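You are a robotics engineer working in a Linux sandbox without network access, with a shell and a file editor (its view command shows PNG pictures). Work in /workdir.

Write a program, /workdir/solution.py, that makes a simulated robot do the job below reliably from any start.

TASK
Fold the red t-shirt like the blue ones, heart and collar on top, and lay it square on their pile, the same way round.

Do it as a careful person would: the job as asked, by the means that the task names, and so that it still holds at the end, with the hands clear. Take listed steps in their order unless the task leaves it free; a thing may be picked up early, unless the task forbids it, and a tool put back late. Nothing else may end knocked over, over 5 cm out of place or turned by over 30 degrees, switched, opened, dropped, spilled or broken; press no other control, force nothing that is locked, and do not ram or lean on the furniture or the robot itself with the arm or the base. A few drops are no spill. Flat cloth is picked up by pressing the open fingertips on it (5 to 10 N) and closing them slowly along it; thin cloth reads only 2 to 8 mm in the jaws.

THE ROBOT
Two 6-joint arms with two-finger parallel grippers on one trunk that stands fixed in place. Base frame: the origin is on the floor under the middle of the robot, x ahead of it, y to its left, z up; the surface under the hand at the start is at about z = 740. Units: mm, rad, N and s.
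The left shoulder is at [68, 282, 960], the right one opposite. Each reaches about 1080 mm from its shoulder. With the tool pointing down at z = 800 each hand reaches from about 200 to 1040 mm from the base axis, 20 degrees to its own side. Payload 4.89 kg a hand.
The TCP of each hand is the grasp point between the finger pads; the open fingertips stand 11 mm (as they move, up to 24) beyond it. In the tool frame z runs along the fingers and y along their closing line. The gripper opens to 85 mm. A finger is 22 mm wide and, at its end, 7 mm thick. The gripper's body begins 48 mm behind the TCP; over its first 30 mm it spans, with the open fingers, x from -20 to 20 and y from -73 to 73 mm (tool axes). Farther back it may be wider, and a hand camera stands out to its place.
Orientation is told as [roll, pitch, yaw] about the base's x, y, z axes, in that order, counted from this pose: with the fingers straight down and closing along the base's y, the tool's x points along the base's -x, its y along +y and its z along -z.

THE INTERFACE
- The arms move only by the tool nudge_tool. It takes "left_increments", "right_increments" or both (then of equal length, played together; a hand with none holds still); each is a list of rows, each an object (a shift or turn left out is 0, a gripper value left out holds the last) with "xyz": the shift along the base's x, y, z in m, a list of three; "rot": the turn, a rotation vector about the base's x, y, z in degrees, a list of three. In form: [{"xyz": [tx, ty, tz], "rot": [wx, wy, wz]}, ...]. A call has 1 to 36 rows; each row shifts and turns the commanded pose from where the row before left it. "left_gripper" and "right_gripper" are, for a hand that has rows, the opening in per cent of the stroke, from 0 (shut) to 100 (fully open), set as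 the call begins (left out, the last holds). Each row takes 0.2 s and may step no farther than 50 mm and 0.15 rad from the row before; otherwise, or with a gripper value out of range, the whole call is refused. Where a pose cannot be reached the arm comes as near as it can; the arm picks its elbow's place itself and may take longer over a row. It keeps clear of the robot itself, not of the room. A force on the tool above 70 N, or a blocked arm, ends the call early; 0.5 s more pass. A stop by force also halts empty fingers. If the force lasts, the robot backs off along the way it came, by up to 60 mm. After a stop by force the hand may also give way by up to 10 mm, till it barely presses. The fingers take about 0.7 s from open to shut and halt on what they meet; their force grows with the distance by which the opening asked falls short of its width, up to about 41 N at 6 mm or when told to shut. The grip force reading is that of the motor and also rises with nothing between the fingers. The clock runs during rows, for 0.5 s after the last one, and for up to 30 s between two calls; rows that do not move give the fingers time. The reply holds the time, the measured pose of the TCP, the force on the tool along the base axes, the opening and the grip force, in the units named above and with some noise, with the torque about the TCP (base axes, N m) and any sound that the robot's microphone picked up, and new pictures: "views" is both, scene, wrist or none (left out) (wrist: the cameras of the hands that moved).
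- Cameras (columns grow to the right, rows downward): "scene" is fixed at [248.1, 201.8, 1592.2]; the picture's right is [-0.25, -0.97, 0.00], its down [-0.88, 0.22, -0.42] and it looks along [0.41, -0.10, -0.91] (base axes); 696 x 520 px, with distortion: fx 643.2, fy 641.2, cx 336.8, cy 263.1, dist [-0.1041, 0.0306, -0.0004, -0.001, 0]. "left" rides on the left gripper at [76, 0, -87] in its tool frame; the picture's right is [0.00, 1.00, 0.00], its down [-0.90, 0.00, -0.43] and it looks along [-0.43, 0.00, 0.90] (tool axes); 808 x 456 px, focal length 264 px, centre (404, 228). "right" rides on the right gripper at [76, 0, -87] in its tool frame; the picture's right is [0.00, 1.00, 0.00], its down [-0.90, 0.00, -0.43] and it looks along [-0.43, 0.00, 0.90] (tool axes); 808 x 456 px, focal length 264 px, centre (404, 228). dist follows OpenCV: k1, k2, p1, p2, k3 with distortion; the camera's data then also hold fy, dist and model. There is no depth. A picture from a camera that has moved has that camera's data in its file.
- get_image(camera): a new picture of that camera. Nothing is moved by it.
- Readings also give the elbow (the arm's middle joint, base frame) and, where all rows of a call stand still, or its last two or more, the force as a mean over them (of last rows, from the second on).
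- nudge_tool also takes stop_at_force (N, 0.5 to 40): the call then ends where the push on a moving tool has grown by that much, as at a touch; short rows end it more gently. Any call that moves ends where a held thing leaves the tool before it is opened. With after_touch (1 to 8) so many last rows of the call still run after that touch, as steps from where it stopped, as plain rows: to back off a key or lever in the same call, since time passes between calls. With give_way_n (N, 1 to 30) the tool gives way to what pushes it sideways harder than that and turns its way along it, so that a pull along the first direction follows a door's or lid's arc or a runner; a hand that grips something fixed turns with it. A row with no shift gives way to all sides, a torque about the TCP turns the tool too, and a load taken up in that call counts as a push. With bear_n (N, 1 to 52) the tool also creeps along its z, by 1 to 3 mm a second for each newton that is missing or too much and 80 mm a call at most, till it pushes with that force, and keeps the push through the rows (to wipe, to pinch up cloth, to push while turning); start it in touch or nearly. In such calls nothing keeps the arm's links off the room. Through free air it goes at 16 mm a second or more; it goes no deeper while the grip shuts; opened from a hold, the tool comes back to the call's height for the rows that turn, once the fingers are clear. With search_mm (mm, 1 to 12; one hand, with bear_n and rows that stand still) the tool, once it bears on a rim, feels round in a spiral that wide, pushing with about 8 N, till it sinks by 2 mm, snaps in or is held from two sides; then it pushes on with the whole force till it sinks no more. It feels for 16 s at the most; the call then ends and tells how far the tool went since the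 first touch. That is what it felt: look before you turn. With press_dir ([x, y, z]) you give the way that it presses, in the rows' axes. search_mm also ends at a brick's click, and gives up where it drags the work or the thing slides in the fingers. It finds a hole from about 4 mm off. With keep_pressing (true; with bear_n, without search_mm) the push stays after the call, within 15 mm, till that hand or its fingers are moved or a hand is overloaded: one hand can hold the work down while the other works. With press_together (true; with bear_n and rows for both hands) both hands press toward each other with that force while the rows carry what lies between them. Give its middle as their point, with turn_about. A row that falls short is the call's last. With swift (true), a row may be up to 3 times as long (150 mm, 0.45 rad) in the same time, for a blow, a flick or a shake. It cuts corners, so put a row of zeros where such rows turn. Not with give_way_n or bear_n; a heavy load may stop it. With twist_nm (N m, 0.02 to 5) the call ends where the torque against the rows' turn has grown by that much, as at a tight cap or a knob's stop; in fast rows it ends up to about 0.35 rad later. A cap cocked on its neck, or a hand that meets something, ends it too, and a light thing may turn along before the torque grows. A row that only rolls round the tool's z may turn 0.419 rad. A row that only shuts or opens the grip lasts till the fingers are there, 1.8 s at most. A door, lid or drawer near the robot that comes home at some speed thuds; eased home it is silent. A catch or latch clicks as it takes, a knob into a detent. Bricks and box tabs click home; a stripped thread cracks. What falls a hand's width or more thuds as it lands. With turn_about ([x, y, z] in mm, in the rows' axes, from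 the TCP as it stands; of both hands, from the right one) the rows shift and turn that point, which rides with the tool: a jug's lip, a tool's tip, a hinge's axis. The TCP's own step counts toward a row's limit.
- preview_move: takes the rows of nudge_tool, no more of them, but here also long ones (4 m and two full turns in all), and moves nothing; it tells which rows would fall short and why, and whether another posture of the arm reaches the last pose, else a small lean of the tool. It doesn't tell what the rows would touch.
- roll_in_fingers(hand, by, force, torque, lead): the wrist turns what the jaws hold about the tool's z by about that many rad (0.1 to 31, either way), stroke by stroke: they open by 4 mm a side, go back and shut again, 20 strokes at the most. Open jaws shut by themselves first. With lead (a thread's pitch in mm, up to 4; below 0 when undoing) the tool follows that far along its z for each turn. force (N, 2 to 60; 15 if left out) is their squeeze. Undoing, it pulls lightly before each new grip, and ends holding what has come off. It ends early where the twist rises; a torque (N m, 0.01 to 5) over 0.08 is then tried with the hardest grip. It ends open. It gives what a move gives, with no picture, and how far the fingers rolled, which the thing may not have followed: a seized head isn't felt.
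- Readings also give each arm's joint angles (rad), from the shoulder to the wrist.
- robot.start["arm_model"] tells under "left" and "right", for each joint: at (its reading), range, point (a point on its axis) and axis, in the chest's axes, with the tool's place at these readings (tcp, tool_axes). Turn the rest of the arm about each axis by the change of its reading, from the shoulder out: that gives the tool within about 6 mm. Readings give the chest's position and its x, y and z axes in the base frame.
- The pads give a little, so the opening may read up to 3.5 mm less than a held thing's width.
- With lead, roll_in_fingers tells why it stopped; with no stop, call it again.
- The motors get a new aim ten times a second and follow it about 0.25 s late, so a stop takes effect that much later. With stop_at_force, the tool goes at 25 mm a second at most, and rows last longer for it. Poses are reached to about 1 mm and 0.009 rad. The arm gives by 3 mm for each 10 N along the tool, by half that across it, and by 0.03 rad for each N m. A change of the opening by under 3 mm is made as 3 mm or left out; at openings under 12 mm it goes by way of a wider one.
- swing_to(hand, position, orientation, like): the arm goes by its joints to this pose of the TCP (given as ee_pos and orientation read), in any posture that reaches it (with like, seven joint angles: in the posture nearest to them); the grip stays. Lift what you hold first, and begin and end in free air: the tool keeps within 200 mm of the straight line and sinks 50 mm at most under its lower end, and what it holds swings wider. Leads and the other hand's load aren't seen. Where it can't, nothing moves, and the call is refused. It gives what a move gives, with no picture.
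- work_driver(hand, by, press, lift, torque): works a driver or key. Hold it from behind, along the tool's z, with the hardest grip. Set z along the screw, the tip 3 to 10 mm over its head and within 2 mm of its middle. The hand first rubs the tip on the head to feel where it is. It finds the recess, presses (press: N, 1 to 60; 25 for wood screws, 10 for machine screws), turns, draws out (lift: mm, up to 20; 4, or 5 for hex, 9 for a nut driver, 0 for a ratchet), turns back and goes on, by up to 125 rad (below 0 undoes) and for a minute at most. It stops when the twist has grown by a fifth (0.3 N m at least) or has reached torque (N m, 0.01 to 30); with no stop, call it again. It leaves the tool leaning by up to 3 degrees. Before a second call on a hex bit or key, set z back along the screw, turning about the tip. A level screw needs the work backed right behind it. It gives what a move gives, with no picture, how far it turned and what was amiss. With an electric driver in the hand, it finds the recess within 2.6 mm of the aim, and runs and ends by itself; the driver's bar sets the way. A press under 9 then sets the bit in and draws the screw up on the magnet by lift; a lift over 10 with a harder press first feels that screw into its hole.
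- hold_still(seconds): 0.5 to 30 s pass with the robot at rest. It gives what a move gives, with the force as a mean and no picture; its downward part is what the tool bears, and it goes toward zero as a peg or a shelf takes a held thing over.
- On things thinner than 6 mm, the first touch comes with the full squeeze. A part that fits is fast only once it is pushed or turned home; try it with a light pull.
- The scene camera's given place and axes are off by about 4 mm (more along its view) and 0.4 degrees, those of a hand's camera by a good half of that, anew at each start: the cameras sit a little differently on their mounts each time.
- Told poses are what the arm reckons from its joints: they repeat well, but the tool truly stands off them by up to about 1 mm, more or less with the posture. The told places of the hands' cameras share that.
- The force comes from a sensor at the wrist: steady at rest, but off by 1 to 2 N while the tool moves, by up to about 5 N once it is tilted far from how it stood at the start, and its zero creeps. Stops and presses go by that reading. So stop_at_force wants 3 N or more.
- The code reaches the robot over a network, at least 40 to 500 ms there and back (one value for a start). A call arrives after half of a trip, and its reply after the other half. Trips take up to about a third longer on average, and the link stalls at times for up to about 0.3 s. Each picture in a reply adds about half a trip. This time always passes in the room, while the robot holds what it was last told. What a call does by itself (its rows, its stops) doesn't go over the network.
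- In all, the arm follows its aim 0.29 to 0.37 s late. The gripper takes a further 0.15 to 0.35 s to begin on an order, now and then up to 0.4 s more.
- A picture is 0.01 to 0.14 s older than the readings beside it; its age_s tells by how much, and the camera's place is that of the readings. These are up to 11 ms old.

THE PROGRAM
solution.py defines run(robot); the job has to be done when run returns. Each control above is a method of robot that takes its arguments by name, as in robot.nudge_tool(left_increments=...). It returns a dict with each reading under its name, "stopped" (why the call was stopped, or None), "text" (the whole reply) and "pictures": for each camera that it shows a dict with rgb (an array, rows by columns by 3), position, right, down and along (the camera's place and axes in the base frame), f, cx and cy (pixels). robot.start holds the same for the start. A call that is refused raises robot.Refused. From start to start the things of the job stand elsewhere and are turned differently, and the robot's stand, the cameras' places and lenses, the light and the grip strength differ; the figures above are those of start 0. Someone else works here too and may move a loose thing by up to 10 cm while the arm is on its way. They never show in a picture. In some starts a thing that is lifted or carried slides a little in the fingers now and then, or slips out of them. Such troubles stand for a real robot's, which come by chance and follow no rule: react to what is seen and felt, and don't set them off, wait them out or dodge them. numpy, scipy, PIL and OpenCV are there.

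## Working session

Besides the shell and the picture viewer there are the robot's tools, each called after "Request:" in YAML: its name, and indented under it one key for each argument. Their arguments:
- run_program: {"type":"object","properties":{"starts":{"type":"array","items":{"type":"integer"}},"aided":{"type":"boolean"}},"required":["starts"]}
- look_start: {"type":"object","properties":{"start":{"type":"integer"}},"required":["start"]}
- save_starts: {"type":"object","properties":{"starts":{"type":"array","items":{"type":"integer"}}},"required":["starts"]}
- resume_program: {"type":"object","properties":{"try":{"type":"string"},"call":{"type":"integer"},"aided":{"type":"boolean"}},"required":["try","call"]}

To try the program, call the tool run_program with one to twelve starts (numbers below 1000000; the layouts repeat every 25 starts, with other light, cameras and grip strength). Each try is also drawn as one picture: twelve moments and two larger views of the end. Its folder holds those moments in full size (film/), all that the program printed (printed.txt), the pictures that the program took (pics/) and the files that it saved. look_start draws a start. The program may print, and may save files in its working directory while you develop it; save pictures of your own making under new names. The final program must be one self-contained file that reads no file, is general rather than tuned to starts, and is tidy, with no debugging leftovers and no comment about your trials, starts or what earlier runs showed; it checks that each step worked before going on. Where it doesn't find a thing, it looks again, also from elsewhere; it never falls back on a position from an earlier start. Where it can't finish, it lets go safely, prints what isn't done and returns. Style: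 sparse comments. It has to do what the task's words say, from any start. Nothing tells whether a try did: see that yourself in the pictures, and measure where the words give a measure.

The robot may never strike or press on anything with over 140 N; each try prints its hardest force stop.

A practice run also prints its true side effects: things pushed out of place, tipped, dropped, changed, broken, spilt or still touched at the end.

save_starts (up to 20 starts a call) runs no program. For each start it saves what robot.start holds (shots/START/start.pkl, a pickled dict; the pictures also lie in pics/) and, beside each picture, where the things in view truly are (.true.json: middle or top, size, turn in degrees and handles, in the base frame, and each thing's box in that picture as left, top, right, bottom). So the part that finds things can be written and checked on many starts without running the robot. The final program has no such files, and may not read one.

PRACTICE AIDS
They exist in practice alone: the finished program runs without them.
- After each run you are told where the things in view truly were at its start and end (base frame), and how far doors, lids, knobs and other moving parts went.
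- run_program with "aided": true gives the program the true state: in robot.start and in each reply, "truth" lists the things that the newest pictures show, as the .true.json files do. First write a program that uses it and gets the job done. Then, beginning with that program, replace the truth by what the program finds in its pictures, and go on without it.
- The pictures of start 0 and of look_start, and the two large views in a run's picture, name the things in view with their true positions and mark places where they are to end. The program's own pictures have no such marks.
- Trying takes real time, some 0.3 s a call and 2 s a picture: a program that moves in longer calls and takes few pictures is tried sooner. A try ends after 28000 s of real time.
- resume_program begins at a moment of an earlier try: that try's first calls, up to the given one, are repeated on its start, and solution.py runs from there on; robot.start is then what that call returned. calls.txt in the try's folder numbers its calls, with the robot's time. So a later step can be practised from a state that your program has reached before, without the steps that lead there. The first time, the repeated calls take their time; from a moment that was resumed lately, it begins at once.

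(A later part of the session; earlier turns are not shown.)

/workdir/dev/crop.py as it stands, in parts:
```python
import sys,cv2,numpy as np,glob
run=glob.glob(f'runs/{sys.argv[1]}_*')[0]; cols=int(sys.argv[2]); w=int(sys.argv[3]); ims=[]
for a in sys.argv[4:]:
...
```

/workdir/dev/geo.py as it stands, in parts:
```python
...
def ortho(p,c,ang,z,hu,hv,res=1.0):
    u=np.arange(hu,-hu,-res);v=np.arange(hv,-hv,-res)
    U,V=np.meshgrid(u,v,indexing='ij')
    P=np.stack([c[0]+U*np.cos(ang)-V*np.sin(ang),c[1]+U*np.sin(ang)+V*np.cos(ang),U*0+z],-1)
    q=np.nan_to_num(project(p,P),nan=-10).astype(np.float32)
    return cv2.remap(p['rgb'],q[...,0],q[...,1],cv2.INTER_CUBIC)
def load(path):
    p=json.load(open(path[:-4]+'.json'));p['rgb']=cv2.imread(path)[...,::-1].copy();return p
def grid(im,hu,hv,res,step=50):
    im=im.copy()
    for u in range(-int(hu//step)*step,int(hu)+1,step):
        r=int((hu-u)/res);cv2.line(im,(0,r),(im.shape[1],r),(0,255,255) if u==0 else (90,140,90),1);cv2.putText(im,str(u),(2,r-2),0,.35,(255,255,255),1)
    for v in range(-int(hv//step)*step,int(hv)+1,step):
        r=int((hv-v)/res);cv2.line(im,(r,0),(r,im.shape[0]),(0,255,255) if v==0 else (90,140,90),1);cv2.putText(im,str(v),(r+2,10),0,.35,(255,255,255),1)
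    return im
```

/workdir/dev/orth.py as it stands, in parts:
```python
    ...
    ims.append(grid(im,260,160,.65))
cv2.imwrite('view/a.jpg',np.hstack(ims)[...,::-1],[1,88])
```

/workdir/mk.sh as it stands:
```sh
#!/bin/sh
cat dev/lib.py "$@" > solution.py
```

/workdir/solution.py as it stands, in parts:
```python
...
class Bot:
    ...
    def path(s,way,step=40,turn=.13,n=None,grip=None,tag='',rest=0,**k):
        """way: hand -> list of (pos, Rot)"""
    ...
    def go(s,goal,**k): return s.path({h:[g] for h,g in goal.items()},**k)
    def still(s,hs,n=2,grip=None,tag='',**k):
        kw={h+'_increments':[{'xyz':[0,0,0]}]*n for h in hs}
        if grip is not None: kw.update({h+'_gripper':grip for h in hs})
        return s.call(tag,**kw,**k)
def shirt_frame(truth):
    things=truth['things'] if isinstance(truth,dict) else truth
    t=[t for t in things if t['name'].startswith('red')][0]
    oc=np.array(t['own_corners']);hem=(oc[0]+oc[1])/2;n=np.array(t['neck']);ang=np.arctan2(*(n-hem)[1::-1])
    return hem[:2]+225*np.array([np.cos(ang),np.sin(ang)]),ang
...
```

View /workdir/view/s.jpg

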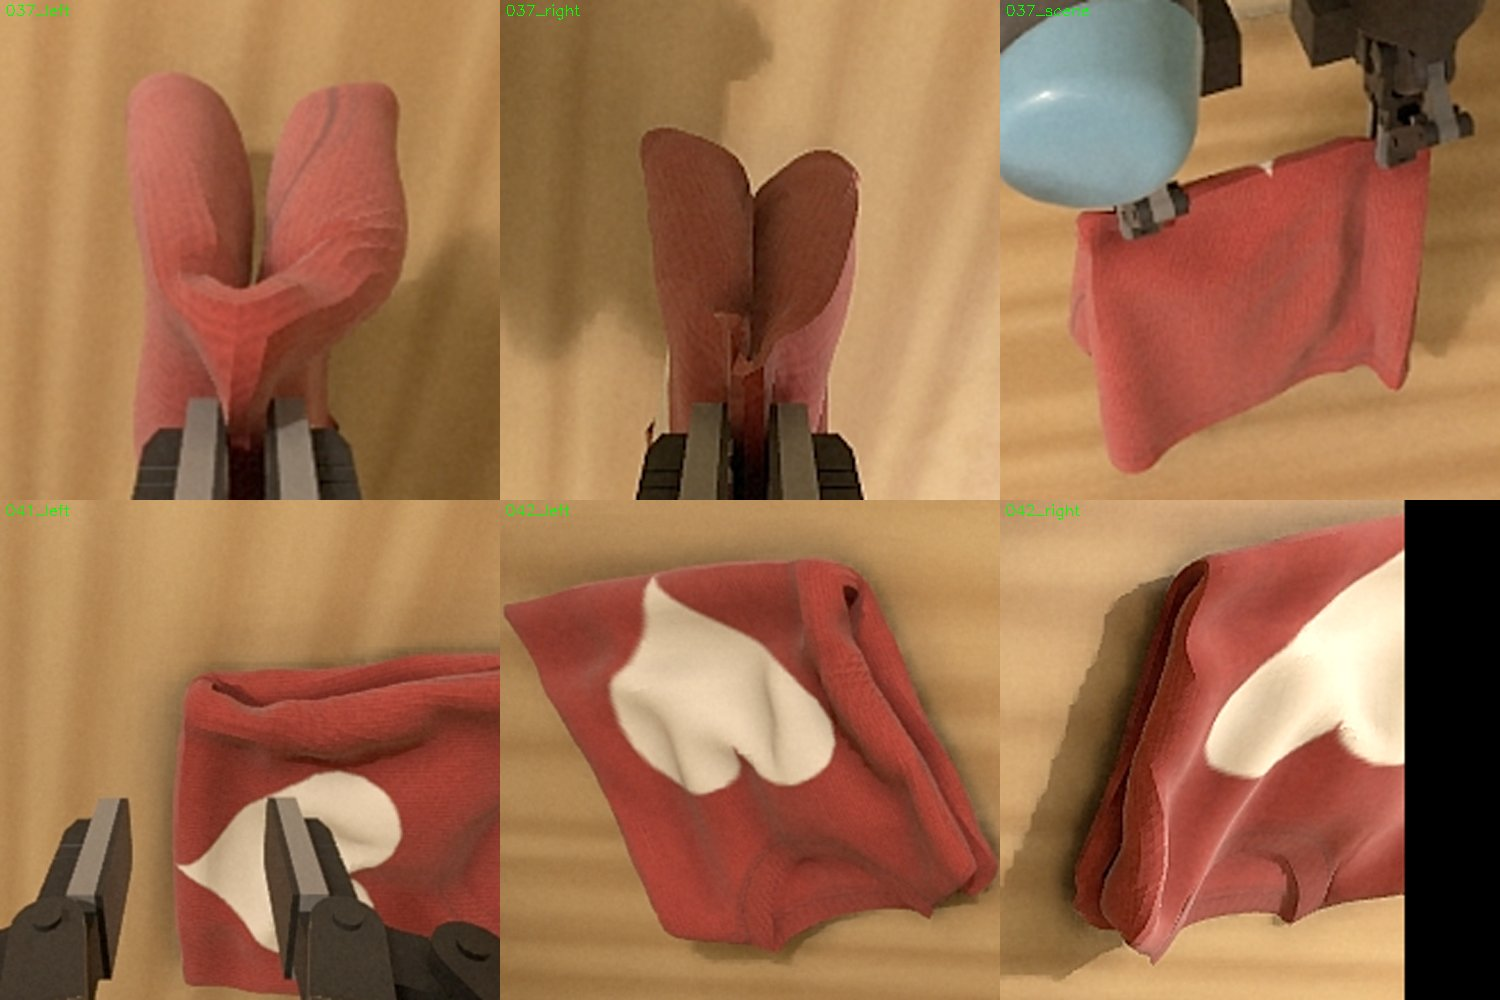

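```bash
cd /workdir; cat > dev/e4.py <<'E'
TZ=740.
class Fr:
    def __init__(s,c,a): s.c=np.array(c[:2],float); s.a=a
    def xy(s,u,v): return s.c+[u*np.cos(s.a)-v*np.sin(s.a),u*np.sin(s.a)+v*np.cos(s.a)]
    def uv(s,p):
        d=np.array(p[:2])-s.c; return np.array([d[0]*np.cos(s.a)+d[1]*np.sin(s.a),-d[0]*np.sin(s.a)+d[1]*np.cos(s.a)])
    def pose(s,u,v,h,yaw=0,lu=0,lv=0):
        R=Rot.from_euler('z',s.a)*Rot.from_rotvec([-lv,lu,0])*Rot.from_euler('z',yaw)
        return np.r_[s.xy(u,v),TZ+h]+R.apply([0,0,24]),R
BASE={'left':np.array([60,420.]),'right':np.array([60,-420.])}
def red(b): return [t for t in b.truth if t['name'].startswith('red')][0]
def pinch(b,hs,tag):
    b.still(hs,6,bear_n=7,tag=tag+' bear')
    return b.still(hs,3,grip=0,bear_n=7,tag=tag+' close',views='wrist')
def target(F):
    best=None
    for s in range(0,260,10):
        for d in range(0,26,2):
            a=F.a+np.radians(d); G=Fr([0,0],a); G.c=F.xy(-208,86+s)-G.xy(-208,86)
            if np.linalg.norm(G.xy(178,-115)-BASE['left'])>865: continue
            cost=s+d*6+max(0,np.linalg.norm(G.xy(-208,86)-BASE['right'])-760)*3+max(0,12-np.degrees(a))*12
            if best is None or cost<best[0]: best=(cost,G,s,d)
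    print('target',best[2:],best[1].c); return best[1]
def look(b,F,u=-40):
    b.go({'left':F.pose(u,230,300),'right':F.pose(u,-200,300)},tag='look',views='both',step=48); print(red(b))
def run(robot):
    b=Bot(robot)
    c,ang=shirt_frame(b.truth); F=Fr(c,ang)
    key=min({0:(652,110),18:(597,115),12:(641,95),5:(678,67)}.items(),key=lambda k:np.linalg.norm(np.array(k[1])-red(b)['centre'][:2]))[0]
    pile={0:((472,-299),0),18:((490,-332),5),12:((507,-355),-3),5:((574,-333),-1)}[key]; P=Fr(pile[0],np.radians(pile[1]))
    tilt=np.radians({0:35,18:35,12:0,5:0}[key]); print('variant',key)
    U={'left':178,'right':-208}; UT={'left':180,'right':-210}; G=target(F)
    def both(Fm,v,h,UU=UT,**k): return {x:Fm.pose(UU[x],v,h,**k) for x in H}
    def seq(*ps): return {x:[p[x] for p in ps] for x in ps[0]}
    b.go({'left':F.pose(178,86,120)},grip=42,tag='far',step=48)
    b.path({'right':[F.pose(-208,86,120)]},grip=42,tag='near',step=48)
    b.go(both(F,86,5,U),tag='down')
    pinch(b,H,'p1')
    vt=min(70,F.uv(G.xy(0,-115))[1]); vt=max(vt,-90)
    b.path(seq(both(F,70,35),both(F,vt,172),both(G,-115,172)),step=25,tag='lift1',views='wrist')
    r=b.path(seq(both(G,10,70),both(G,55,32,lv=tilt*.6),both(G,78,13,lv=tilt)),step=18,tag='lay1',views='wrist')
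    b.still(H,1,grip=22,tag='open')
    b.path(seq(both(G,78+8+30*np.sin(tilt),45,lv=tilt),both(G,90,120)),step=30,tag='up')
    look(b,G)
    t=red(b); oc=np.array(t['own_corners']); n=np.array(t['neck'])
    d=n[:2]-oc[1,:2]; a=np.arctan2(d[1],d[0])-np.arctan2(166,434); F=Fr([0,0],a); F.c=n[:2]-F.xy(209,0); print('F2',F.c,F.a,G.c,G.a)
    b.go({'left':F.pose(178,-90,120)},grip=42,tag='far',step=48)
    b.path({'right':[F.pose(-208,-90,120)]},grip=42,tag='near',step=48)
    b.go(both(F,-90,5,U),tag='down')
    pinch(b,H,'p2')
    b.path(seq(both(F,-65,32),both(F,50,150),both(F,78,163)),step=22,tag='lift2',views='wrist',rest=1)
    r=b.path(seq(both(F,45,145),both(F,-35,72),both(F,-72,34,lv=-tilt*.6),both(F,-95,13,lv=-tilt)),step=18,tag='lay2',views='wrist')
    b.still(H,1,grip=22,tag='open')
    b.path(seq(both(F,-95-8-30*np.sin(tilt),45,lv=-tilt),both(F,-100,120)),step=30,tag='up')
    look(b,F)
    t=red(b); n=np.array(t['neck']); F.c=n[:2]-F.xy(209,0)+F.c
    Y={'left':-np.pi/2,'right':np.pi/2}
    if key==5:
        hs=['right']; V={'right':0}; Y={'right':np.pi/2}
    else:
        hs=H; V={'left':74,'right':-74}
    def cr(Fm,u,h,k=1,**kw): return {x:Fm.pose(u,V[x]*k,h,yaw=Y[x],**kw) for x in hs}
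    b.path(seq(cr(F,-15,120,1.6),cr(F,-15,50),cr(F,-15,9)),grip=50,tag='over',step=45)
    pinch(b,hs,'p3')
    if key in (0,5): Q=P; z0=42
    else: Q=Fr([590,20],(P.a+F.a)/2); z0=0
    b.path(seq(cr(F,-15,40,1.03),cr(F,-15,225+z0,1.03)),step=25,tag='lift3',views='both')
    b.path(seq(cr(Q,125,225+z0,1.03)),step=25,tag='carry3',views='both',rest=3)
    b.path(seq(cr(Q,95,z0+200,1.03),cr(Q,-20,z0+90,1.03),cr(Q,-72,z0+45,1.03,lu=-tilt*.6),cr(Q,-100,z0+20,1.03,lu=-tilt)),step=18,tag='lay3',views='wrist')
    b.still(hs,1,grip=30,tag='open')
    b.path(seq(cr(Q,-108-30*np.sin(tilt),z0+55,1.03,lu=-tilt),cr(Q,-110,z0+130,1.6)),step=30,tag='up')
    def inspect(Q):
        b.go({'left':Fr([520,330],0).pose(0,0,280),'right':Q.pose(0,-40,280)},tag='look',views='both',step=48); print(red(b))
        b.go({'right':Q.pose(0,-170,170,yaw=np.pi/2,lv=-.5)},tag='side',views='both',step=48)
    inspect(Q)
    if key in (0,5): return
    cs=np.array([Q.uv(p) for p in red(b)['corners']]); print(cs)
    hs=['right']
    if key==12:
        ue=cs[:,0].min(); vc=(cs[:,1].min()+cs[:,1].max())/2; V={'right':vc}; Y={'right':np.pi/2}
        b.path(seq(cr(Q,ue+12,120),cr(Q,ue+12,22)),grip=60,tag='over',step=45)
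        b.still(hs,4,bear_n=7,tag='bear'); pinch(b,hs,'p4')
        b.path(seq(cr(Q,ue+40,45),cr(Q,ue+180,200),cr(Q,ue+200,270)),step=25,tag='lift4',views='both')
        V={'right':0}; Q=P; z0=42
        b.path(seq(cr(Q,125,225+z0)),step=25,tag='carry4',views='both',rest=3)
        b.path(seq(cr(Q,95,z0+200),cr(Q,-20,z0+90),cr(Q,-72,z0+45),cr(Q,-100,z0+20)),step=18,tag='lay4',views='wrist')
        b.still(hs,1,grip=35,tag='open')
        b.path(seq(cr(Q,-108,z0+55),cr(Q,-110,z0+130)),step=30,tag='up')
    else:
        ve=cs[:,1].min(); uc=(cs[:,0].min()+cs[:,0].max())/2
        def one(Fm,u,v,h,**k): return {'right':Fm.pose(u,v,h,**k)}
        b.path(seq(one(Q,uc,ve+16,120),one(Q,uc,ve+16,22)),grip=60,tag='over',step=45)
        b.still(hs,4,bear_n=7,tag='bear'); pinch(b,hs,'p4')
        b.path(seq(one(Q,uc,ve,50,lv=-.3),one(Q,uc,ve-30,100,lv=-.7)),step=18,tag='lift4',views='both')
        b.path(seq(one(P,0,100,105,lv=-.7)),step=18,tag='tow',views='both')
        b.path(seq(one(P,0,0,105,lv=-.7)),step=18,tag='tow',views='both')
        b.path(seq(one(P,0,-50,90,lv=-.7),one(P,0,-75,58,lv=-.7)),step=15,tag='tow',views='both')
        b.still(hs,1,grip=35,tag='open')
        b.path(seq(one(P,0,-115,90,lv=-.7),one(P,0,-115,180)),step=25,tag='up')
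    inspect(P)
E
./mk.sh dev/e4.py; python3 - <<'E'
import sys;sys.path.insert(0,'/workdir')
from solution import *
for k in range(25):
    T=json.load(open(f'/workdir/shots/{k}/pics/000_scene.true.json'))
    c,a=shirt_frame(T);print(k,c.round(),round(np.degrees(a)),end=' ');G=target(Fr(c,a))
F=Fr([0,0],0);print(F.pose(0,0,0,lv=.5)[0],F.pose(0,0,0,lu=.5)[0])
E
```

```text
0 [646. 111.] -7 target (10, 22) [674.40992298 202.31993139]
1 [729.  93.] 3 target (230, 0) [715.12206713 322.30130306]
2 [590. 157.] 10 target (0, 2) [591.46978806 164.58977778]
3 [618.  -9.] -1 target (70, 12) [633.28871579 105.48967224]
4 [641.  19.] 24 target (50, 0) [620.71683706  64.50734937]
5 [671.  67.] -3 target (130, 2) [681.1707102  203.84335644]
6 [682.  81.] 7 target (90, 10) [678.10709606 208.65075165]
7 [691. 112.] 8 target (50, 20) [689.18418073 239.30291972]
8 [634.  94.] 21 target (0, 0) [633.58277406  94.06195158]
9 [660. -76.] 4 target (200, 8) [653.4154574  153.99382792]
10 [644.   2.] 8 target (100, 4) [633.45212039 116.66240067]
11 [667. -37.] 2 target (190, 10) [668.87333199 190.80274851]
12 [635.  94.] 11 target (10, 0) [632.75445647 104.08626481]
13 [679.  28.] 19 target (110, 0) [643.22310319 131.96184395]
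14 [661. 120.] 11 target (30, 2) [656.44260596 156.94625979]
15 [585. -21.] 10 target (30, 2) [581.3574286   16.09351345]
16 [621. -27.] 4 target (90, 8) [622.16257416  93.29251949]
17 [694. -64.] 4 target (220, 24) [691.6315824  248.47614723]
18 [591. 114.] 8 target (0, 4) [594.45630334 129.39739797]
19 [683.  20.] -1 target (200, 0) [687.36875332 220.06097196]
20 [582. -12.] 8 target (20, 4) [582.48277503  23.23883952]
21 [678.  56.] 14 target (100, 0) [653.55064736 152.82816349]
22 [652. -37.] -4 target (210, 24) [692.89789877 263.16571654]
23 [668.  61.] -1 target (90, 24) [689.01095712 242.76828063]
24 [658. -21.] 6 target (140, 6) [647.72600513 141.19062024]
[  0.          11.50621293 761.06198149] [ 11.50621293   0.         761.06198149]
```

Request:
run_program:
  starts: [0,18,12,5]
  aided: true

```text
start 0: the program ran to its end; ended at 95 s after 30 calls; force stops 0; side effects: none; picture: runs/007_start0/film.png
truly, at the start (base frame, mm): red t-shirt middle [652.0, 110.0, 742.0], its own corners (two of the hem, then the upper outer ends) [[443.0, 304.0, 742.0], [402.0, -26.0, 742.0], [735.0, -154.0, 743.0], [797.0, 346.0, 743.0]], the middle of its top edge [853.0, 85.0, 742.0], 100% lying open; folded blue t-shirt middle [472.0, -299.0, 771.0], turned -90.0 degrees; folded blue t-shirt middle [482.0, -296.0, 750.0], turned -92.0 degrees
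truly, at the end (base frame, mm): red t-shirt middle [475.0, -303.0, 794.0], its own corners (two of the hem, then the upper outer ends) [[547.0, -268.0, 789.0], [516.0, -443.0, 752.0], [548.0, -279.0, 796.0], [534.0, -307.0, 786.0]], the middle of its top edge [594.0, -294.0, 765.0], 33% lying open; folded blue t-shirt middle [472.0, -299.0, 771.0], turned -90.0 degrees; folded blue t-shirt middle [482.0, -296.0, 750.0], turned -92.0 degrees
872.0, 256.0, 742.0]}
[over] t=62.2 real=408 stop=None 
     l [636.6, 269.9, 773.2] o[0.002, 0.003, -1.316] F[-0.2, 0.3, 1.5] w42.8 f0.0 
     r [674.4, 127.1, 772.0] o[-0.005, 0.004, 1.829] F[0.4, 0.2, 0.4] w42.1 f0.0
[p3 bear] t=64.3 real=423 stop=None 
     l [637.2, 270.0, 765.4] o[0.003, 0.0, -1.316] F[-0.2, -1.2, 6.5] w43.2 f0.3 
     r [674.6, 127.2, 766.2] o[-0.007, 0.004, 1.827] F[-0.5, -0.4, 6.1] w42.3 f0.5
[p3 close] t=70.5 real=500 stop=None 
     l [637.5, 269.9, 767.8] o[-0.004, 0.0, -1.316] F[-0.5, -0.2, 6.2] w6.4 f18.6 
     r [674.9, 127.7, 768.1] o[-0.012, 0.005, 1.829] F[1.4, 0.7, 7.1] w8.1 f12.6
[lift3] t=73.9 real=531 stop=None 
     l [635.3, 272.5, 1028.5] o[0.009, 0.003, -1.316] F[-0.5, -0.9, -0.4] w6.4 f18.8 
     r [674.5, 123.8, 1026.4] o[0.005, -0.005, 1.829] F[-0.1, 0.7, -0.4] w7.1 f10.6
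[carry3] t=79.8 real=575 stop=None 
     l [597.4, -222.3, 1030.6] o[-0.004, 0.0, -1.565] F[1.0, 0.3, -0.3] w6.0 f18.1 
     r [597.3, -375.5, 1030.2] o[0.001, -0.002, 1.571] F[0.3, 0.5, -0.1] w7.1 f9.5
[lay3] t=84.3 real=609 stop=None 
     l [391.2, -223.4, 850.4] o[0.37, -0.003, -1.574] F[0.0, 0.1, -0.5] w6.0 f17.2 
     r [393.6, -374.8, 852.5] o[-0.349, 0.004, 1.572] F[0.2, 1.3, -0.2] w7.1 f9.0
[open] t=85.9 real=621 stop=None 
     l [391.2, -223.3, 850.3] o[0.37, -0.002, -1.574] F[-0.2, 0.0, -0.1] w26.0 f0.0 
     r [393.8, -374.8, 852.5] o[-0.349, 0.004, 1.572] F[0.5, 1.1, -0.1] w25.3 f0.0
[up] t=87.0 real=628 stop=None 
     l [372.4, -222.7, 851.9] o[0.445, -0.002, -1.574] F[-0.9, -0.5, 0.5] w26.0 f0.1 
     r [393.8, -374.8, 852.6] o[-0.349, 0.004, 1.572] F[0.3, 1.1, 0.2] w25.3 f0.1
[look] t=90.6 real=636 stop=None 
     l [520.0, 329.2, 1044.6] o[-0.002, 0.002, 0.0] F[-0.4, -0.9, 0.5] w26.0 f0.1 
     r [472.0, -338.3, 1043.6] o[-0.002, 0.0, -0.004] F[0.3, -0.1, -0.1] w25.3 f0.0
{'name': 'red t-shirt', 'centre': [475.0, -303.0, 794.0], 'corners': [[383.0, -212.0, 803.0], [376.0, -396.0, 802.0], [598.0, -384.0, 775.0], [586.0, -196.0, 773.0]], 'top_z': 826.0, 'own_corners': [[547.0, -268.0, 789.0], [516.0, -443.0, 752.0], [548.0, -279.0, 796.0], [534.0, -307.0, 786.0]], 'lies_open': 0.33, 'neck': [594.0, -294.0, 765.0]}
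[side] t=94.7 real=640 stop=stopped in row 13 (right hand): the arm was blocked (forearm on something outside); the commanded pose is now the measured one 
     l [520.1, 328.5, 1044.6] o[0.0, 0.002, 0.0] F[0.7, -0.3, 0.5] w26.0 f0.0 
     r [470.1, -436.3, 953.7] o[0.054, -0.415, 1.285] F[0.9, -1.0, 0.0] w25.3 f0.2

start 18: the program ran to its end; ended at 120 s after 42 calls; force stops 0; side effects: none; picture: runs/007_start18/film.png
truly, at the start (base frame, mm): red t-shirt middle [597.0, 115.0, 742.0], its own corners (two of the hem, then the upper outer ends) [[346.0, 249.0, 742.0], [390.0, -81.0, 742.0], [744.0, -120.0, 743.0], [677.0, 380.0, 743.0]], the middle of its top edge [798.0, 142.0, 742.0], 100% lying open; folded blue t-shirt middle [490.0, -332.0, 771.0], turned -85.0 degrees; folded blue t-shirt middle [502.0, -324.0, 750.0], turned -87.0 degrees
truly, at the end (base frame, mm): red t-shirt middle [477.0, -335.0, 797.0], its own corners (two of the hem, then the upper outer ends) [[543.0, -251.0, 791.0], [514.0, -424.0, 777.0], [539.0, -311.0, 796.0], [532.0, -327.0, 787.0]], the middle of its top edge [591.0, -322.0, 783.0], 29% lying open; folded blue t-shirt middle [490.0, -333.0, 771.0], turned -84.0 degrees; folded blue t-shirt middle [502.0, -324.0, 750.0], turned -87.0 degrees
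4, 0.5, 0.7] w25.2 f0.1 
     r [598.1, -58.8, 766.7] o[0.009, 0.0, 0.146] F[-0.7, 0.4, 4.4] w50.8 f0.3
[p4 close] t=100.5 real=634 stop=None 
     l [519.3, 329.6, 1043.9] o[-0.003, 0.005, 0.003] F[0.3, 0.7, 0.5] w25.2 f0.0 
     r [598.1, -58.0, 769.6] o[0.009, -0.003, 0.148] F[-0.5, 1.4, 7.4] w8.1 f22.2
[lift4] t=102.8 real=654 stop=None 
     l [519.4, 329.5, 1043.8] o[-0.003, 0.005, 0.003] F[0.0, 0.2, 0.5] w25.2 f0.2 
     r [605.3, -121.4, 855.7] o[0.698, 0.003, 0.138] F[0.3, 2.3, -2.0] w7.2 f19.0
[tow] t=105.8 real=674 stop=None 
     l [519.4, 329.5, 1043.8] o[-0.003, 0.005, 0.003] F[0.1, 0.5, 0.4] w25.2 f0.1 
     r [481.9, -246.6, 862.8] o[0.702, 0.004, 0.093] F[0.0, 2.1, -1.7] w7.2 f18.8
[tow] t=107.9 real=690 stop=None 
     l [519.4, 329.5, 1043.8] o[-0.003, 0.005, 0.003] F[0.1, 0.2, 0.6] w25.2 f0.1 
     r [491.5, -347.4, 863.7] o[0.696, 0.001, 0.084] F[-0.3, 2.4, -1.9] w7.2 f19.2
[tow] t=110.3 real=710 stop=None 
     l [519.4, 329.6, 1043.8] o[-0.003, 0.005, 0.003] F[-0.1, 0.6, 0.4] w25.2 f0.0 
     r [497.9, -422.6, 816.9] o[0.697, -0.005, 0.086] F[0.0, 2.5, -0.9] w7.2 f19.5
[open] t=111.8 real=720 stop=None 
     l [519.4, 329.6, 1043.8] o[-0.003, 0.005, 0.003] F[0.0, 0.7, 0.3] w25.2 f0.1 
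     r [497.9, -422.7, 817.0] o[0.697, -0.006, 0.083] F[-0.1, 1.8, -1.5] w29.2 f0.1
[up] t=113.0 real=726 stop=stopped in row 3 (right hand): the arm was blocked (forearm on something outside); the commanded pose is now the measured one 
     l [519.5, 329.7, 1043.7] o[-0.003, 0.005, 0.003] F[0.4, 0.9, 0.5] w25.2 f0.0 
     r [497.7, -433.3, 825.1] o[0.698, 0.002, 0.092] F[0.5, 2.0, -1.6] w29.2 f0.1
[look] t=115.0 real=738 stop=None 
     l [520.1, 330.5, 1043.9] o[-0.003, 0.005, 0.003] F[1.0, 1.4, 0.5] w25.2 f0.1 
     r [493.6, -372.4, 1044.1] o[0.002, 0.0, 0.085] F[0.2, -0.4, -0.5] w29.2 f0.1
{'name': 'red t-shirt', 'centre': [477.0, -335.0, 797.0], 'corners': [[366.0, -264.0, 798.0], [445.0, -434.0, 793.0], [600.0, -414.0, 785.0], [553.0, -211.0, 797.0]], 'top_z': 828.0, 'own_corners': [[543.0, -251.0, 791.0], [514.0, -424.0, 777.0], [539.0, -311.0, 796.0], [532.0, -327.0, 787.0]], 'lies_open': 0.29, 'neck': [591.0, -322.0, 783.0]}
[side] t=119.3 real=745 stop=stopped in row 13 (right hand): the arm was blocked (forearm on something outside); the commanded pose is now the measured one 
     l [520.6, 330.3, 1043.8] o[-0.003, 0.005, 0.003] F[0.9, 0.7, 0.0] w25.2 f0.0 
     r [503.6, -481.0, 946.8] o[0.051, -0.441, 1.431] F[0.4, 1.0, -0.8] w29.2 f0.0

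start 12: the program ran to its end; ended at 125 s after 41 calls; force stops 0; side effects: none; picture: runs/007_start12/film.png
truly, at the start (base frame, mm): red t-shirt middle [641.0, 95.0, 742.0], its own corners (two of the hem, then the upper outer ends) [[382.0, 214.0, 742.0], [446.0, -113.0, 742.0], [803.0, -130.0, 743.0], [705.0, 365.0, 743.0]], the middle of its top edge [840.0, 135.0, 742.0], 100% lying open; folded blue t-shirt middle [507.0, -355.0, 771.0], turned -93.0 degrees; folded blue t-shirt middle [517.0, -354.0, 750.0], turned -95.0 degrees
truly, at the end (base frame, mm): red t-shirt middle [499.0, -351.0, 800.0], its own corners (two of the hem, then the upper outer ends) [[580.0, -344.0, 783.0], [539.0, -390.0, 783.0], [576.0, -355.0, 798.0], [587.0, -320.0, 785.0]], the middle of its top edge [599.0, -380.0, 812.0], 27% lying open; folded blue t-shirt middle [507.0, -355.0, 771.0], turned -93.0 degrees; folded blue t-shirt middle [517.0, -354.0, 750.0], turned -95.0 degrees
 F[0.0, 0.2, 0.2] w50.7 f0.0
[bear] t=94.7 real=532 stop=None 
     l [520.7, 330.0, 1044.6] o[-0.002, -0.002, 0.002] F[0.1, -0.1, 0.4] w25.2 f0.1 
     r [484.1, 7.6, 777.9] o[-0.002, 0.003, 1.648] F[-0.1, 0.7, 0.9] w50.7 f0.2
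[p4 bear] t=96.8 real=543 stop=None 
     l [520.6, 330.0, 1044.7] o[-0.002, -0.002, 0.002] F[0.2, 0.2, 0.5] w25.2 f0.0 
     r [484.3, 7.5, 765.0] o[-0.002, 0.003, 1.648] F[-0.1, 0.0, 2.7] w50.7 f0.0
[p4 close] t=100.5 real=576 stop=None 
     l [520.6, 330.0, 1044.6] o[-0.002, -0.002, 0.002] F[0.2, 0.1, 0.4] w25.2 f0.1 
     r [484.4, 7.4, 768.0] o[-0.002, 0.0, 1.648] F[0.1, 0.4, 5.8] w4.8 f28.6
[lift4] t=104.3 real=605 stop=None 
     l [520.7, 330.0, 1044.6] o[-0.002, -0.002, 0.002] F[0.0, 0.0, 0.5] w25.2 f0.1 
     r [672.1, 21.3, 1030.9] o[0.002, 0.0, 1.648] F[0.0, 0.7, -0.4] w4.8 f28.8
[carry4] t=109.3 real=631 stop=None 
     l [520.7, 330.0, 1044.6] o[-0.002, -0.002, 0.002] F[0.2, 0.1, 0.2] w25.2 f0.0 
     r [631.6, -360.4, 1030.5] o[-0.002, 0.004, 1.52] F[0.2, 0.5, -0.3] w4.8 f29.3
[lay4] t=114.3 real=662 stop=None 
     l [520.6, 330.0, 1044.6] o[-0.002, -0.002, 0.002] F[0.2, 0.0, 0.1] w25.2 f0.1 
     r [407.5, -349.9, 826.9] o[0.0, -0.005, 1.512] F[0.7, 0.1, 0.8] w4.8 f28.9
[open] t=115.9 real=673 stop=None 
     l [520.6, 330.0, 1044.6] o[-0.002, -0.002, 0.002] F[0.2, 0.0, 0.0] w25.2 f0.1 
     r [407.4, -349.9, 826.9] o[0.0, -0.005, 1.512] F[0.0, 0.0, 0.5] w29.6 f0.0
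[up] t=117.8 real=682 stop=None 
     l [520.7, 330.0, 1044.6] o[-0.002, -0.002, 0.002] F[0.3, -0.2, 0.1] w25.2 f0.1 
     r [396.7, -349.7, 936.3] o[-0.001, 0.001, 1.52] F[0.6, 0.2, -0.4] w29.6 f0.1
[look] t=121.3 real=686 stop=None 
     l [519.7, 329.6, 1044.7] o[-0.002, -0.002, 0.002] F[0.4, 0.0, 0.3] w25.2 f0.1 
     r [505.1, -395.3, 1043.9] o[0.0, 0.004, -0.047] F[0.6, 0.3, 0.8] w29.6 f0.0
{'name': 'red t-shirt', 'centre': [499.0, -351.0, 800.0], 'corners': [[389.0, -386.0, 806.0], [586.0, -463.0, 806.0], [585.0, -236.0, 762.0], [423.0, -282.0, 795.0]], 'top_z': 834.0, 'own_corners': [[580.0, -344.0, 783.0], [539.0, -390.0, 783.0], [576.0, -355.0, 798.0], [587.0, -320.0, 785.0]], 'lies_open': 0.27, 'neck': [599.0, -380.0, 812.0]}
[side] t=125.1 real=689 stop=stopped in row 10 (right hand): the arm was blocked (forearm on something outside); the commanded pose is now the measured one 
     l [519.7, 329.6, 1044.7] o[-0.002, -0.002, 0.002] F[0.4, 0.1, 0.1] w25.2 f0.1 
     r [500.9, -459.1, 981.6] o[0.114, -0.279, 0.801] F[0.4, 0.9, 0.3] w29.6 f0.1

start 5: the program ran to its end; ended at 96 s after 30 calls; force stops 0; side effects: none; picture: runs/007_start5/film.png
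truly, at the start (base frame, mm): red t-shirt middle [678.0, 67.0, 742.0], its own corners (two of the hem, then the upper outer ends) [[455.0, 245.0, 742.0], [438.0, -88.0, 742.0], [780.0, -191.0, 743.0], [805.0, 313.0, 743.0]], the middle of its top edge [881.0, 56.0, 742.0], 100% lying open; folded blue t-shirt middle [574.0, -333.0, 771.0], turned -91.0 degrees; folded blue t-shirt middle [584.0, -331.0, 750.0], turned -93.0 degrees
truly, at the end (base frame, mm): red t-shirt middle [608.0, -298.0, 791.0], its own corners (two of the hem, then the upper outer ends) [[636.0, -228.0, 741.0], [585.0, -373.0, 786.0], [600.0, -397.0, 783.0], [764.0, -211.0, 741.0]], the middle of its top edge [709.0, -285.0, 766.0], 31% lying open; folded blue t-shirt middle [574.0, -333.0, 771.0], turned -91.0 degrees; folded blue t-shirt middle [584.0, -331.0, 750.0], turned -93.0 degrees
742.0], [476.0, 219.0, 750.0], [805.0, 165.0, 747.0], [793.0, 140.0, 741.0]], 'lies_open': 0.33, 'neck': [884.0, 227.0, 748.0]}
[over] t=62.3 real=363 stop=None 
     l [640.7, 442.0, 1064.8] o[-0.002, -0.002, -0.008] F[-0.2, 0.0, 0.1] w18.4 f0.0 
     r [660.6, 228.5, 775.4] o[-0.002, -0.004, 1.558] F[0.1, -0.3, 3.0] w42.8 f0.1
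[p3 bear] t=64.3 real=384 stop=None 
     l [640.6, 442.1, 1064.8] o[-0.002, -0.002, -0.008] F[-0.4, 0.1, 0.0] w18.4 f0.1 
     r [660.8, 228.7, 772.1] o[-0.003, -0.007, 1.559] F[-0.3, 0.3, 6.2] w42.8 f0.1
[p3 close] t=70.6 real=451 stop=None 
     l [640.7, 442.1, 1064.8] o[-0.002, -0.002, -0.008] F[-0.3, 0.1, 0.1] w18.4 f0.0 
     r [661.2, 228.5, 773.6] o[-0.007, -0.004, 1.562] F[1.0, 0.0, 6.8] w6.8 f3.5
[lift3] t=73.8 real=479 stop=None 
     l [640.7, 442.1, 1064.8] o[-0.002, -0.002, -0.008] F[-0.3, -0.1, 0.0] w18.4 f0.0 
     r [658.5, 228.0, 985.2] o[0.002, 0.0, 1.562] F[0.3, 0.1, -0.8] w3.2 f38.3
[carry3] t=80.1 real=521 stop=None 
     l [640.8, 442.2, 1064.7] o[-0.002, -0.002, -0.008] F[0.2, 0.4, -0.3] w18.4 f0.1 
     r [699.7, -335.6, 1031.7] o[0.002, -0.002, 1.553] F[0.0, -0.1, -0.6] w3.2 f39.1
[lay3] t=85.0 real=555 stop=None 
     l [640.9, 442.1, 1064.7] o[-0.002, -0.002, -0.008] F[0.2, 0.3, -0.1] w18.4 f0.1 
     r [474.1, -331.6, 826.4] o[0.002, -0.002, 1.553] F[0.4, 0.1, 0.3] w3.2 f38.6
[open] t=86.5 real=567 stop=None 
     l [640.8, 442.1, 1064.7] o[-0.002, -0.002, -0.008] F[0.3, 0.0, -0.1] w18.4 f0.0 
     r [474.1, -331.6, 826.5] o[0.002, -0.002, 1.553] F[-0.1, 0.1, 0.2] w25.3 f0.1
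[up] t=88.4 real=575 stop=None 
     l [640.8, 442.1, 1064.7] o[-0.002, -0.002, -0.008] F[-0.1, 0.2, 0.1] w18.4 f0.2 
     r [463.4, -331.0, 936.1] o[-0.005, 0.005, 1.554] F[0.1, -0.3, -0.4] w25.3 f0.0
[look] t=91.8 real=579 stop=None 
     l [520.1, 330.2, 1044.3] o[0.002, -0.004, 0.0] F[0.5, 0.2, 0.2] w18.4 f0.1 
     r [574.7, -373.2, 1044.1] o[0.004, -0.005, -0.019] F[0.1, -0.2, -0.2] w25.3 f0.0
{'name': 'red t-shirt', 'centre': [608.0, -298.0, 791.0], 'corners': [[468.0, -306.0, 803.0], [587.0, -410.0, 790.0], [771.0, -221.0, 742.0], [689.0, -158.0, 754.0]], 'top_z': 826.0, 'own_corners': [[636.0, -228.0, 741.0], [585.0, -373.0, 786.0], [600.0, -397.0, 783.0], [764.0, -211.0, 741.0]], 'lies_open': 0.31, 'neck': [709.0, -285.0, 766.0]}
[side] t=95.7 real=583 stop=None 
     l [520.2, 330.4, 1044.3] o[0.0, -0.004, 0.0] F[0.1, 0.2, 0.0] w18.4 f0.1 
     r [570.2, -514.6, 931.1] o[0.002, -0.497, 1.553] F[0.0, 1.2, 0.6] w25.3 f0.0
```

```bash
cd /workdir; ls -la --time-style=full-iso runs/007_*/printed.txt; for s in 0 18 12 5; do echo == $s; grep -E "^\{'name|^target|^F2" runs/007_start$s/printed.txt | cut -c1-400; ls runs/007_start$s/pics/*scene.png | xargs -n1 basename | tr '\n' ' '; done; sed -i "s/run=glob.glob(f'runs\/{sys.argv\[1\]}_\*')\[0\]/run=glob.glob(f'runs\/{sys.argv[1]}' if '_' in sys.argv[1] else f'runs\/{sys.argv[1]}_*')[0]/" dev/*.py; head -30 runs/007_start5/printed.txt | cut -c1-200
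```

```text
-rw-r--r-- 1 agent agent  7244 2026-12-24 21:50:53.880255617 +0000 runs/007_start0/printed.txt
-rw-r--r-- 1 agent agent  9843 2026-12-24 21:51:40.292257314 +0000 runs/007_start12/printed.txt
-rw-r--r-- 1 agent agent 10174 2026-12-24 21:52:37.964259422 +0000 runs/007_start18/printed.txt
-rw-r--r-- 1 agent agent  7174 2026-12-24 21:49:54.248253438 +0000 runs/007_start5/printed.txt
== 0
target (10, 22) [674.40992298 202.31993139]
{'name': 'red t-shirt', 'centre': [688.0, 180.0, 744.0], 'corners': [[437.0, 232.0, 760.0], [498.0, -5.0, 742.0], [855.0, -1.0, 742.0], [848.0, 341.0, 753.0]], 'top_z': 760.0, 'own_corners': [[453.0, 167.0, 742.0], [498.0, -5.0, 742.0], [855.0, -1.0, 742.0], [807.0, 171.0, 741.0]], 'lies_open': 0.77, 'neck': [874.0, 266.0, 742.0]}
F2 [671.98123372 212.43305058] 0.25919362265218704 [674.40992298 202.31993139] 0.25918862445172286
{'name': 'red t-shirt', 'centre': [682.0, 199.0, 748.0], 'corners': [[438.0, 219.0, 753.0], [485.0, 50.0, 754.0], [887.0, 167.0, 750.0], [842.0, 338.0, 749.0]], 'top_z': 763.0, 'own_corners': [[454.0, 161.0, 742.0], [469.0, 108.0, 741.0], [779.0, 280.0, 745.0], [786.0, 209.0, 753.0]], 'lies_open': 0.53, 'neck': [872.0, 256.0, 742.0]}
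{'name': 'red t-shirt', 'centre': [475.0, -303.0, 794.0], 'corners': [[383.0, -212.0, 803.0], [376.0, -396.0, 802.0], [598.0, -384.0, 775.0], [586.0, -196.0, 773.0]], 'top_z': 826.0, 'own_corners': [[547.0, -268.0, 789.0], [516.0, -443.0, 752.0], [548.0, -279.0, 796.0], [534.0, -307.0, 786.0]], 'lies_open': 0.33, 'neck': [594.0, -294.0, 765.0]}
000_scene.png 013_scene.png 026_scene.png 032_scene.png 033_scene.png 038_scene.png 039_scene.png == 18
target (0, 4) [594.45630334 129.39739797]
{'name': 'red t-shirt', 'centre': [606.0, 105.0, 744.0], 'corners': [[357.0, 171.0, 758.0], [403.0, -66.0, 742.0], [760.0, -85.0, 742.0], [775.0, 256.0, 753.0]], 'top_z': 759.0, 'own_corners': [[371.0, 103.0, 742.0], [403.0, -66.0, 742.0], [760.0, -85.0, 742.0], [717.0, 97.0, 741.0]], 'lies_open': 0.77, 'neck': [795.0, 180.0, 742.0]}
F2 [589.96557238 139.47983847] 0.19511195908002898 [594.45630334 129.39739797] 0.2038876984575126
{'name': 'red t-shirt', 'centre': [603.0, 123.0, 747.0], 'corners': [[361.0, 161.0, 753.0], [396.0, -13.0, 754.0], [809.0, 78.0, 755.0], [772.0, 249.0, 749.0]], 'top_z': 764.0, 'own_corners': [[372.0, 100.0, 742.0], [383.0, 49.0, 741.0], [702.0, 198.0, 745.0], [712.0, 140.0, 754.0]], 'lies_open': 0.53, 'neck': [797.0, 164.0, 742.0]}
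{'name': 'red t-shirt', 'centre': [577.0, 18.0, 753.0], 'corners': [[469.0, 92.0, 765.0], [499.0, -89.0, 745.0], [703.0, -54.0, 748.0], [657.0, 149.0, 747.0]], 'top_z': 774.0, 'own_corners': [[643.0, 95.0, 754.0], [667.0, -79.0, 753.0], [644.0, 44.0, 759.0], [639.0, 24.0, 746.0]], 'lies_open': 0.33, 'neck': [691.0, 46.0, 742.0]}
{'name': 'red t-shirt', 'centre': [477.0, -335.0, 797.0], 'corners': [[366.0, -264.0, 798.0], [445.0, -434.0, 793.0], [600.0, -414.0, 785.0], [553.0, -211.0, 797.0]], 'top_z': 828.0, 'own_corners': [[543.0, -251.0, 791.0], [514.0, -424.0, 777.0], [539.0, -311.0, 796.0], [532.0, -327.0, 787.0]], 'lies_open': 0.29, 'neck': [591.0, -322.0, 783.0]}
000_scene.png 013_scene.png 026_scene.png 031_scene.png 032_scene.png 037_scene.png 038_scene.png 044_scene.png 045_scene.png 046_scene.png 047_scene.png 050_scene.png 051_scene.png == 12
target (10, 0) [632.75445647 104.08626481]
{'name': 'red t-shirt', 'centre': [644.0, 81.0, 745.0], 'corners': [[399.0, 150.0, 763.0], [445.0, -95.0, 742.0], [802.0, -110.0, 742.0], [812.0, 228.0, 757.0]], 'top_z': 769.0, 'own_corners': [[402.0, 100.0, 742.0], [445.0, -95.0, 742.0], [802.0, -110.0, 742.0], [753.0, 70.0, 741.0]], 'lies_open': 0.77, 'neck': [834.0, 155.0, 742.0]}
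F2 [629.41410881 112.27280576] 0.20588784717616948 [632.75445647 104.08626481] 0.19581506895544734
{'name': 'red t-shirt', 'centre': [640.0, 95.0, 747.0], 'corners': [[398.0, 146.0, 750.0], [434.0, -41.0, 758.0], [848.0, 63.0, 758.0], [808.0, 222.0, 749.0]], 'top_z': 766.0, 'own_corners': [[405.0, 93.0, 742.0], [422.0, 18.0, 741.0], [742.0, 167.0, 745.0], [743.0, 107.0, 753.0]], 'lies_open': 0.54, 'neck': [834.0, 138.0, 742.0]}
{'name': 'red t-shirt', 'centre': [571.0, 16.0, 753.0], 'corners': [[468.0, 102.0, 757.0], [480.0, -84.0, 764.0], [670.0, -89.0, 744.0], [668.0, 132.0, 752.0]], 'top_z': 777.0, 'own_corners': [[643.0, 86.0, 750.0], [634.0, -46.0, 758.0], [630.0, 39.0, 757.0], [626.0, 17.0, 745.0]], 'lies_open': 0.31, 'neck': [689.0, 24.0, 742.0]}
{'name': 'red t-shirt', 'centre': [499.0, -351.0, 800.0], 'corners': [[389.0, -386.0, 806.0], [586.0, -463.0, 806.0], [585.0, -236.0, 762.0], [423.0, -282.0, 795.0]], 'top_z': 834.0, 'own_corners': [[580.0, -344.0, 783.0], [539.0, -390.0, 783.0], [576.0, -355.0, 798.0], [587.0, -320.0, 785.0]], 'lies_open': 0.27, 'neck': [599.0, -380.0, 812.0]}
000_scene.png 013_scene.png 026_scene.png 031_scene.png 032_scene.png 037_scene.png 038_scene.png 044_scene.png 045_scene.png 050_scene.png 051_scene.png == 5
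target (130, 2) [681.1707102  203.84335644]
{'name': 'red t-shirt', 'centre': [686.0, 178.0, 744.0], 'corners': [[454.0, 48.0, 742.0], [800.0, -42.0, 742.0], [903.0, 264.0, 744.0], [459.0, 303.0, 754.0]], 'top_z': 768.0, 'own_corners': [[453.0, 255.0, 742.0], [454.0, 48.0, 742.0], [800.0, -42.0, 742.0], [793.0, 141.0, 741.0]], 'lies_open': 0.78, 'neck': [888.0, 210.0, 742.0]}
F2 [679.00679698 211.68555434] -0.008064940726349057 [681.1707102  203.84335644] -0.01683086188978951
{'name': 'red t-shirt', 'centre': [693.0, 238.0, 754.0], 'corners': [[478.0, 186.0, 742.0], [902.0, 233.0, 751.0], [876.0, 286.0, 741.0], [464.0, 301.0, 744.0]], 'top_z': 789.0, 'own_corners': [[458.0, 255.0, 742.0], [476.0, 219.0, 750.0], [805.0, 165.0, 747.0], [793.0, 140.0, 741.0]], 'lies_open': 0.33, 'neck': [884.0, 227.0, 748.0]}
{'name': 'red t-shirt', 'centre': [608.0, -298.0, 791.0], 'corners': [[468.0, -306.0, 803.0], [587.0, -410.0, 790.0], [771.0, -221.0, 742.0], [689.0, -158.0, 754.0]], 'top_z': 826.0, 'own_corners': [[636.0, -228.0, 741.0], [585.0, -373.0, 786.0], [600.0, -397.0, 783.0], [764.0, -211.0, 741.0]], 'lies_open': 0.31, 'neck': [709.0, -285.0, 766.0]}
000_scene.png 013_scene.png 026_scene.png 032_scene.png 033_scene.png 038_scene.png 039_scene.png variant 5
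target (130, 2) [681.1707102  203.84335644]
[far] t=2.4 real=2 stop=None 
     l [852.6, 143.1, 883.5] o[0.0, -0.002, -0.051] F[-0.4, 0.3, -0.3] w35.5 f0.1 
     r [642.3, -255.4, 972.5] o[0.0, 0.0, 0.001] F[-0.1, 0.5, 0.0] w85.1 f0.1
[near] t=6.1 real=5 stop=None 
     l [852.6, 143.2, 883.8] o[0.0, 0.0, -0.051] F[0.2, 0.4, -0.2] w35.5 f0.0 
     r [468.5, 163.5, 884.3] o[0.0, -0.002, -0.054] F[0.1, 0.0, 0.1] w35.5 f0.0
[down] t=7.5 real=10 stop=None 
     l [854.1, 143.4, 769.3] o[0.0, 0.0, -0.051] F[0.1, 0.0, 0.3] w35.5 f0.0 
     r [468.3, 163.6, 769.6] o[-0.002, -0.002, -0.052] F[0.2, 0.1, 0.3] w35.5 f0.0
[p1 bear] t=9.6 real=25 stop=None 
     l [854.4, 143.8, 765.5] o[0.0, -0.002, -0.051] F[-1.9, 0.4, 6.3] w35.5 f1.0 
     r [468.2, 163.5, 765.6] o[0.0, -0.005, -0.054] F[0.6, -0.5, 6.6] w35.5 f0.7
[p1 close] t=15.8 real=111 stop=None 
     l [854.5, 143.9, 766.9] o[0.0, -0.004, -0.052] F[-1.1, -0.8, 6.9] w4.8 f7.3 
     r [468.8, 163.4, 766.7] o[0.003, -0.003, -0.051] F[1.2, -0.3, 7.8] w4.4 f9.6
[lift1] t=19.6 real=156 stop=None 
     l [858.3, 86.2, 932.3] o[0.0, 0.002, -0.019] F[-0.7, -0.1, -0.3] w4.4 f5.7 
     r [468.6, 92.3, 932.2] o[-0.004, 0.005, -0.016] F[0.5, 0.0, 0.1] w4.0 f9.5
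[lay1] t=23.7 real=204 stop=None 
     l [862.4, 278.2, 777.7] o[-0.002, 0.002, -0.019] F[-0.8, 0.2, 0.2] w4.4 f5.4 
     r [471.9, 285.5, 777.1] o[-0.006, 0.005, -0.014] F[0.7, -0.6, 0.9] w4.0 f9.8
[open] t=25.4 real=215 stop=None 
     l [862.3, 278.0, 777.2] o[-0.002, 0.002, -0.019] F[0.0, 0.0, -0.5] w18.4 f0.1 
     r [471.9, 285.4, 777.1] o[0.0, -0.003, -0.014] F[-0.2, -0.4, 0.2] w19.2 f0.0
[up] t=27.0 real=222 stop=None 
     l [862.8, 289.6, 859.0] o[-0.002, 0.002, -0.019] F[-0.1, -0.1, -0.6] w18.4 f0.0 
     r [472.2, 295.9, 854.6] o[-0.005, 0.005, -0.023] F[-0.1, 0.2, -0.4] w19.2 f0.0
[look] t=30.5 real=226 stop=None 
```

```bash
cd /workdir; cat > dev/ogrid.py <<'E'
import sys,glob;sys.path.insert(0,'dev')
from geo import *
def show(items,cols,hu=260,hv=160,res=.8,out='view/a.jpg',gr=True):
    ims=[]
    for path,x,y,ang,z in items:
        p=load(path)
        im=ortho(p,[x,y],np.radians(ang),z,hu,hv,res)
        im=np.clip(255*(im/255.*1.3)**.8,0,255).astype(np.uint8)
        if gr: im=grid(im,hu,hv,res)
        cv2.putText(im,path[5:-4].replace('/pics',''),(5,im.shape[0]-6),0,.45,(0,255,0),1); ims.append(im)
    while len(ims)%cols: ims.append(ims[0]*0)
    cv2.imwrite(out,np.vstack([np.hstack(ims[i:i+cols]) for i in range(0,len(ims),cols)])[...,::-1],[1,85])
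E
python3 - <<'E'
import sys;sys.path.insert(0,'dev')
from ogrid import *
R='runs/007_start%d/pics/%s.png'
show([(R%(0,'013_right'),672,212,14.8,748),(R%(18,'013_right'),590,139,11.2,748),(R%(12,'013_right'),629,112,11.8,748),(R%(5,'013_right'),679,211,0,748),
(R%(0,'026_right'),670,202,14.8,748),(R%(18,'026_right'),592,124,11.2,748),(R%(12,'026_right'),629,96,11.8,748),(R%(5,'026_right'),679,211,0,748)],4,hv=150,res=.75,gr=False)
show([(R%(0,'038_right'),472,-299,0,805),(R%(18,'037_right'),585,20,10,760),(R%(18,'050_right'),490,-332,5,805),(R%(12,'037_right'),575,20,4,760),(R%(12,'050_right'),507,-355,-3,805),(R%(5,'038_right'),574,-333,-1,805)],3,hu=170,hv=170,res=.65,out='view/b.jpg',gr=False)
E
```

```text
(no output)
```

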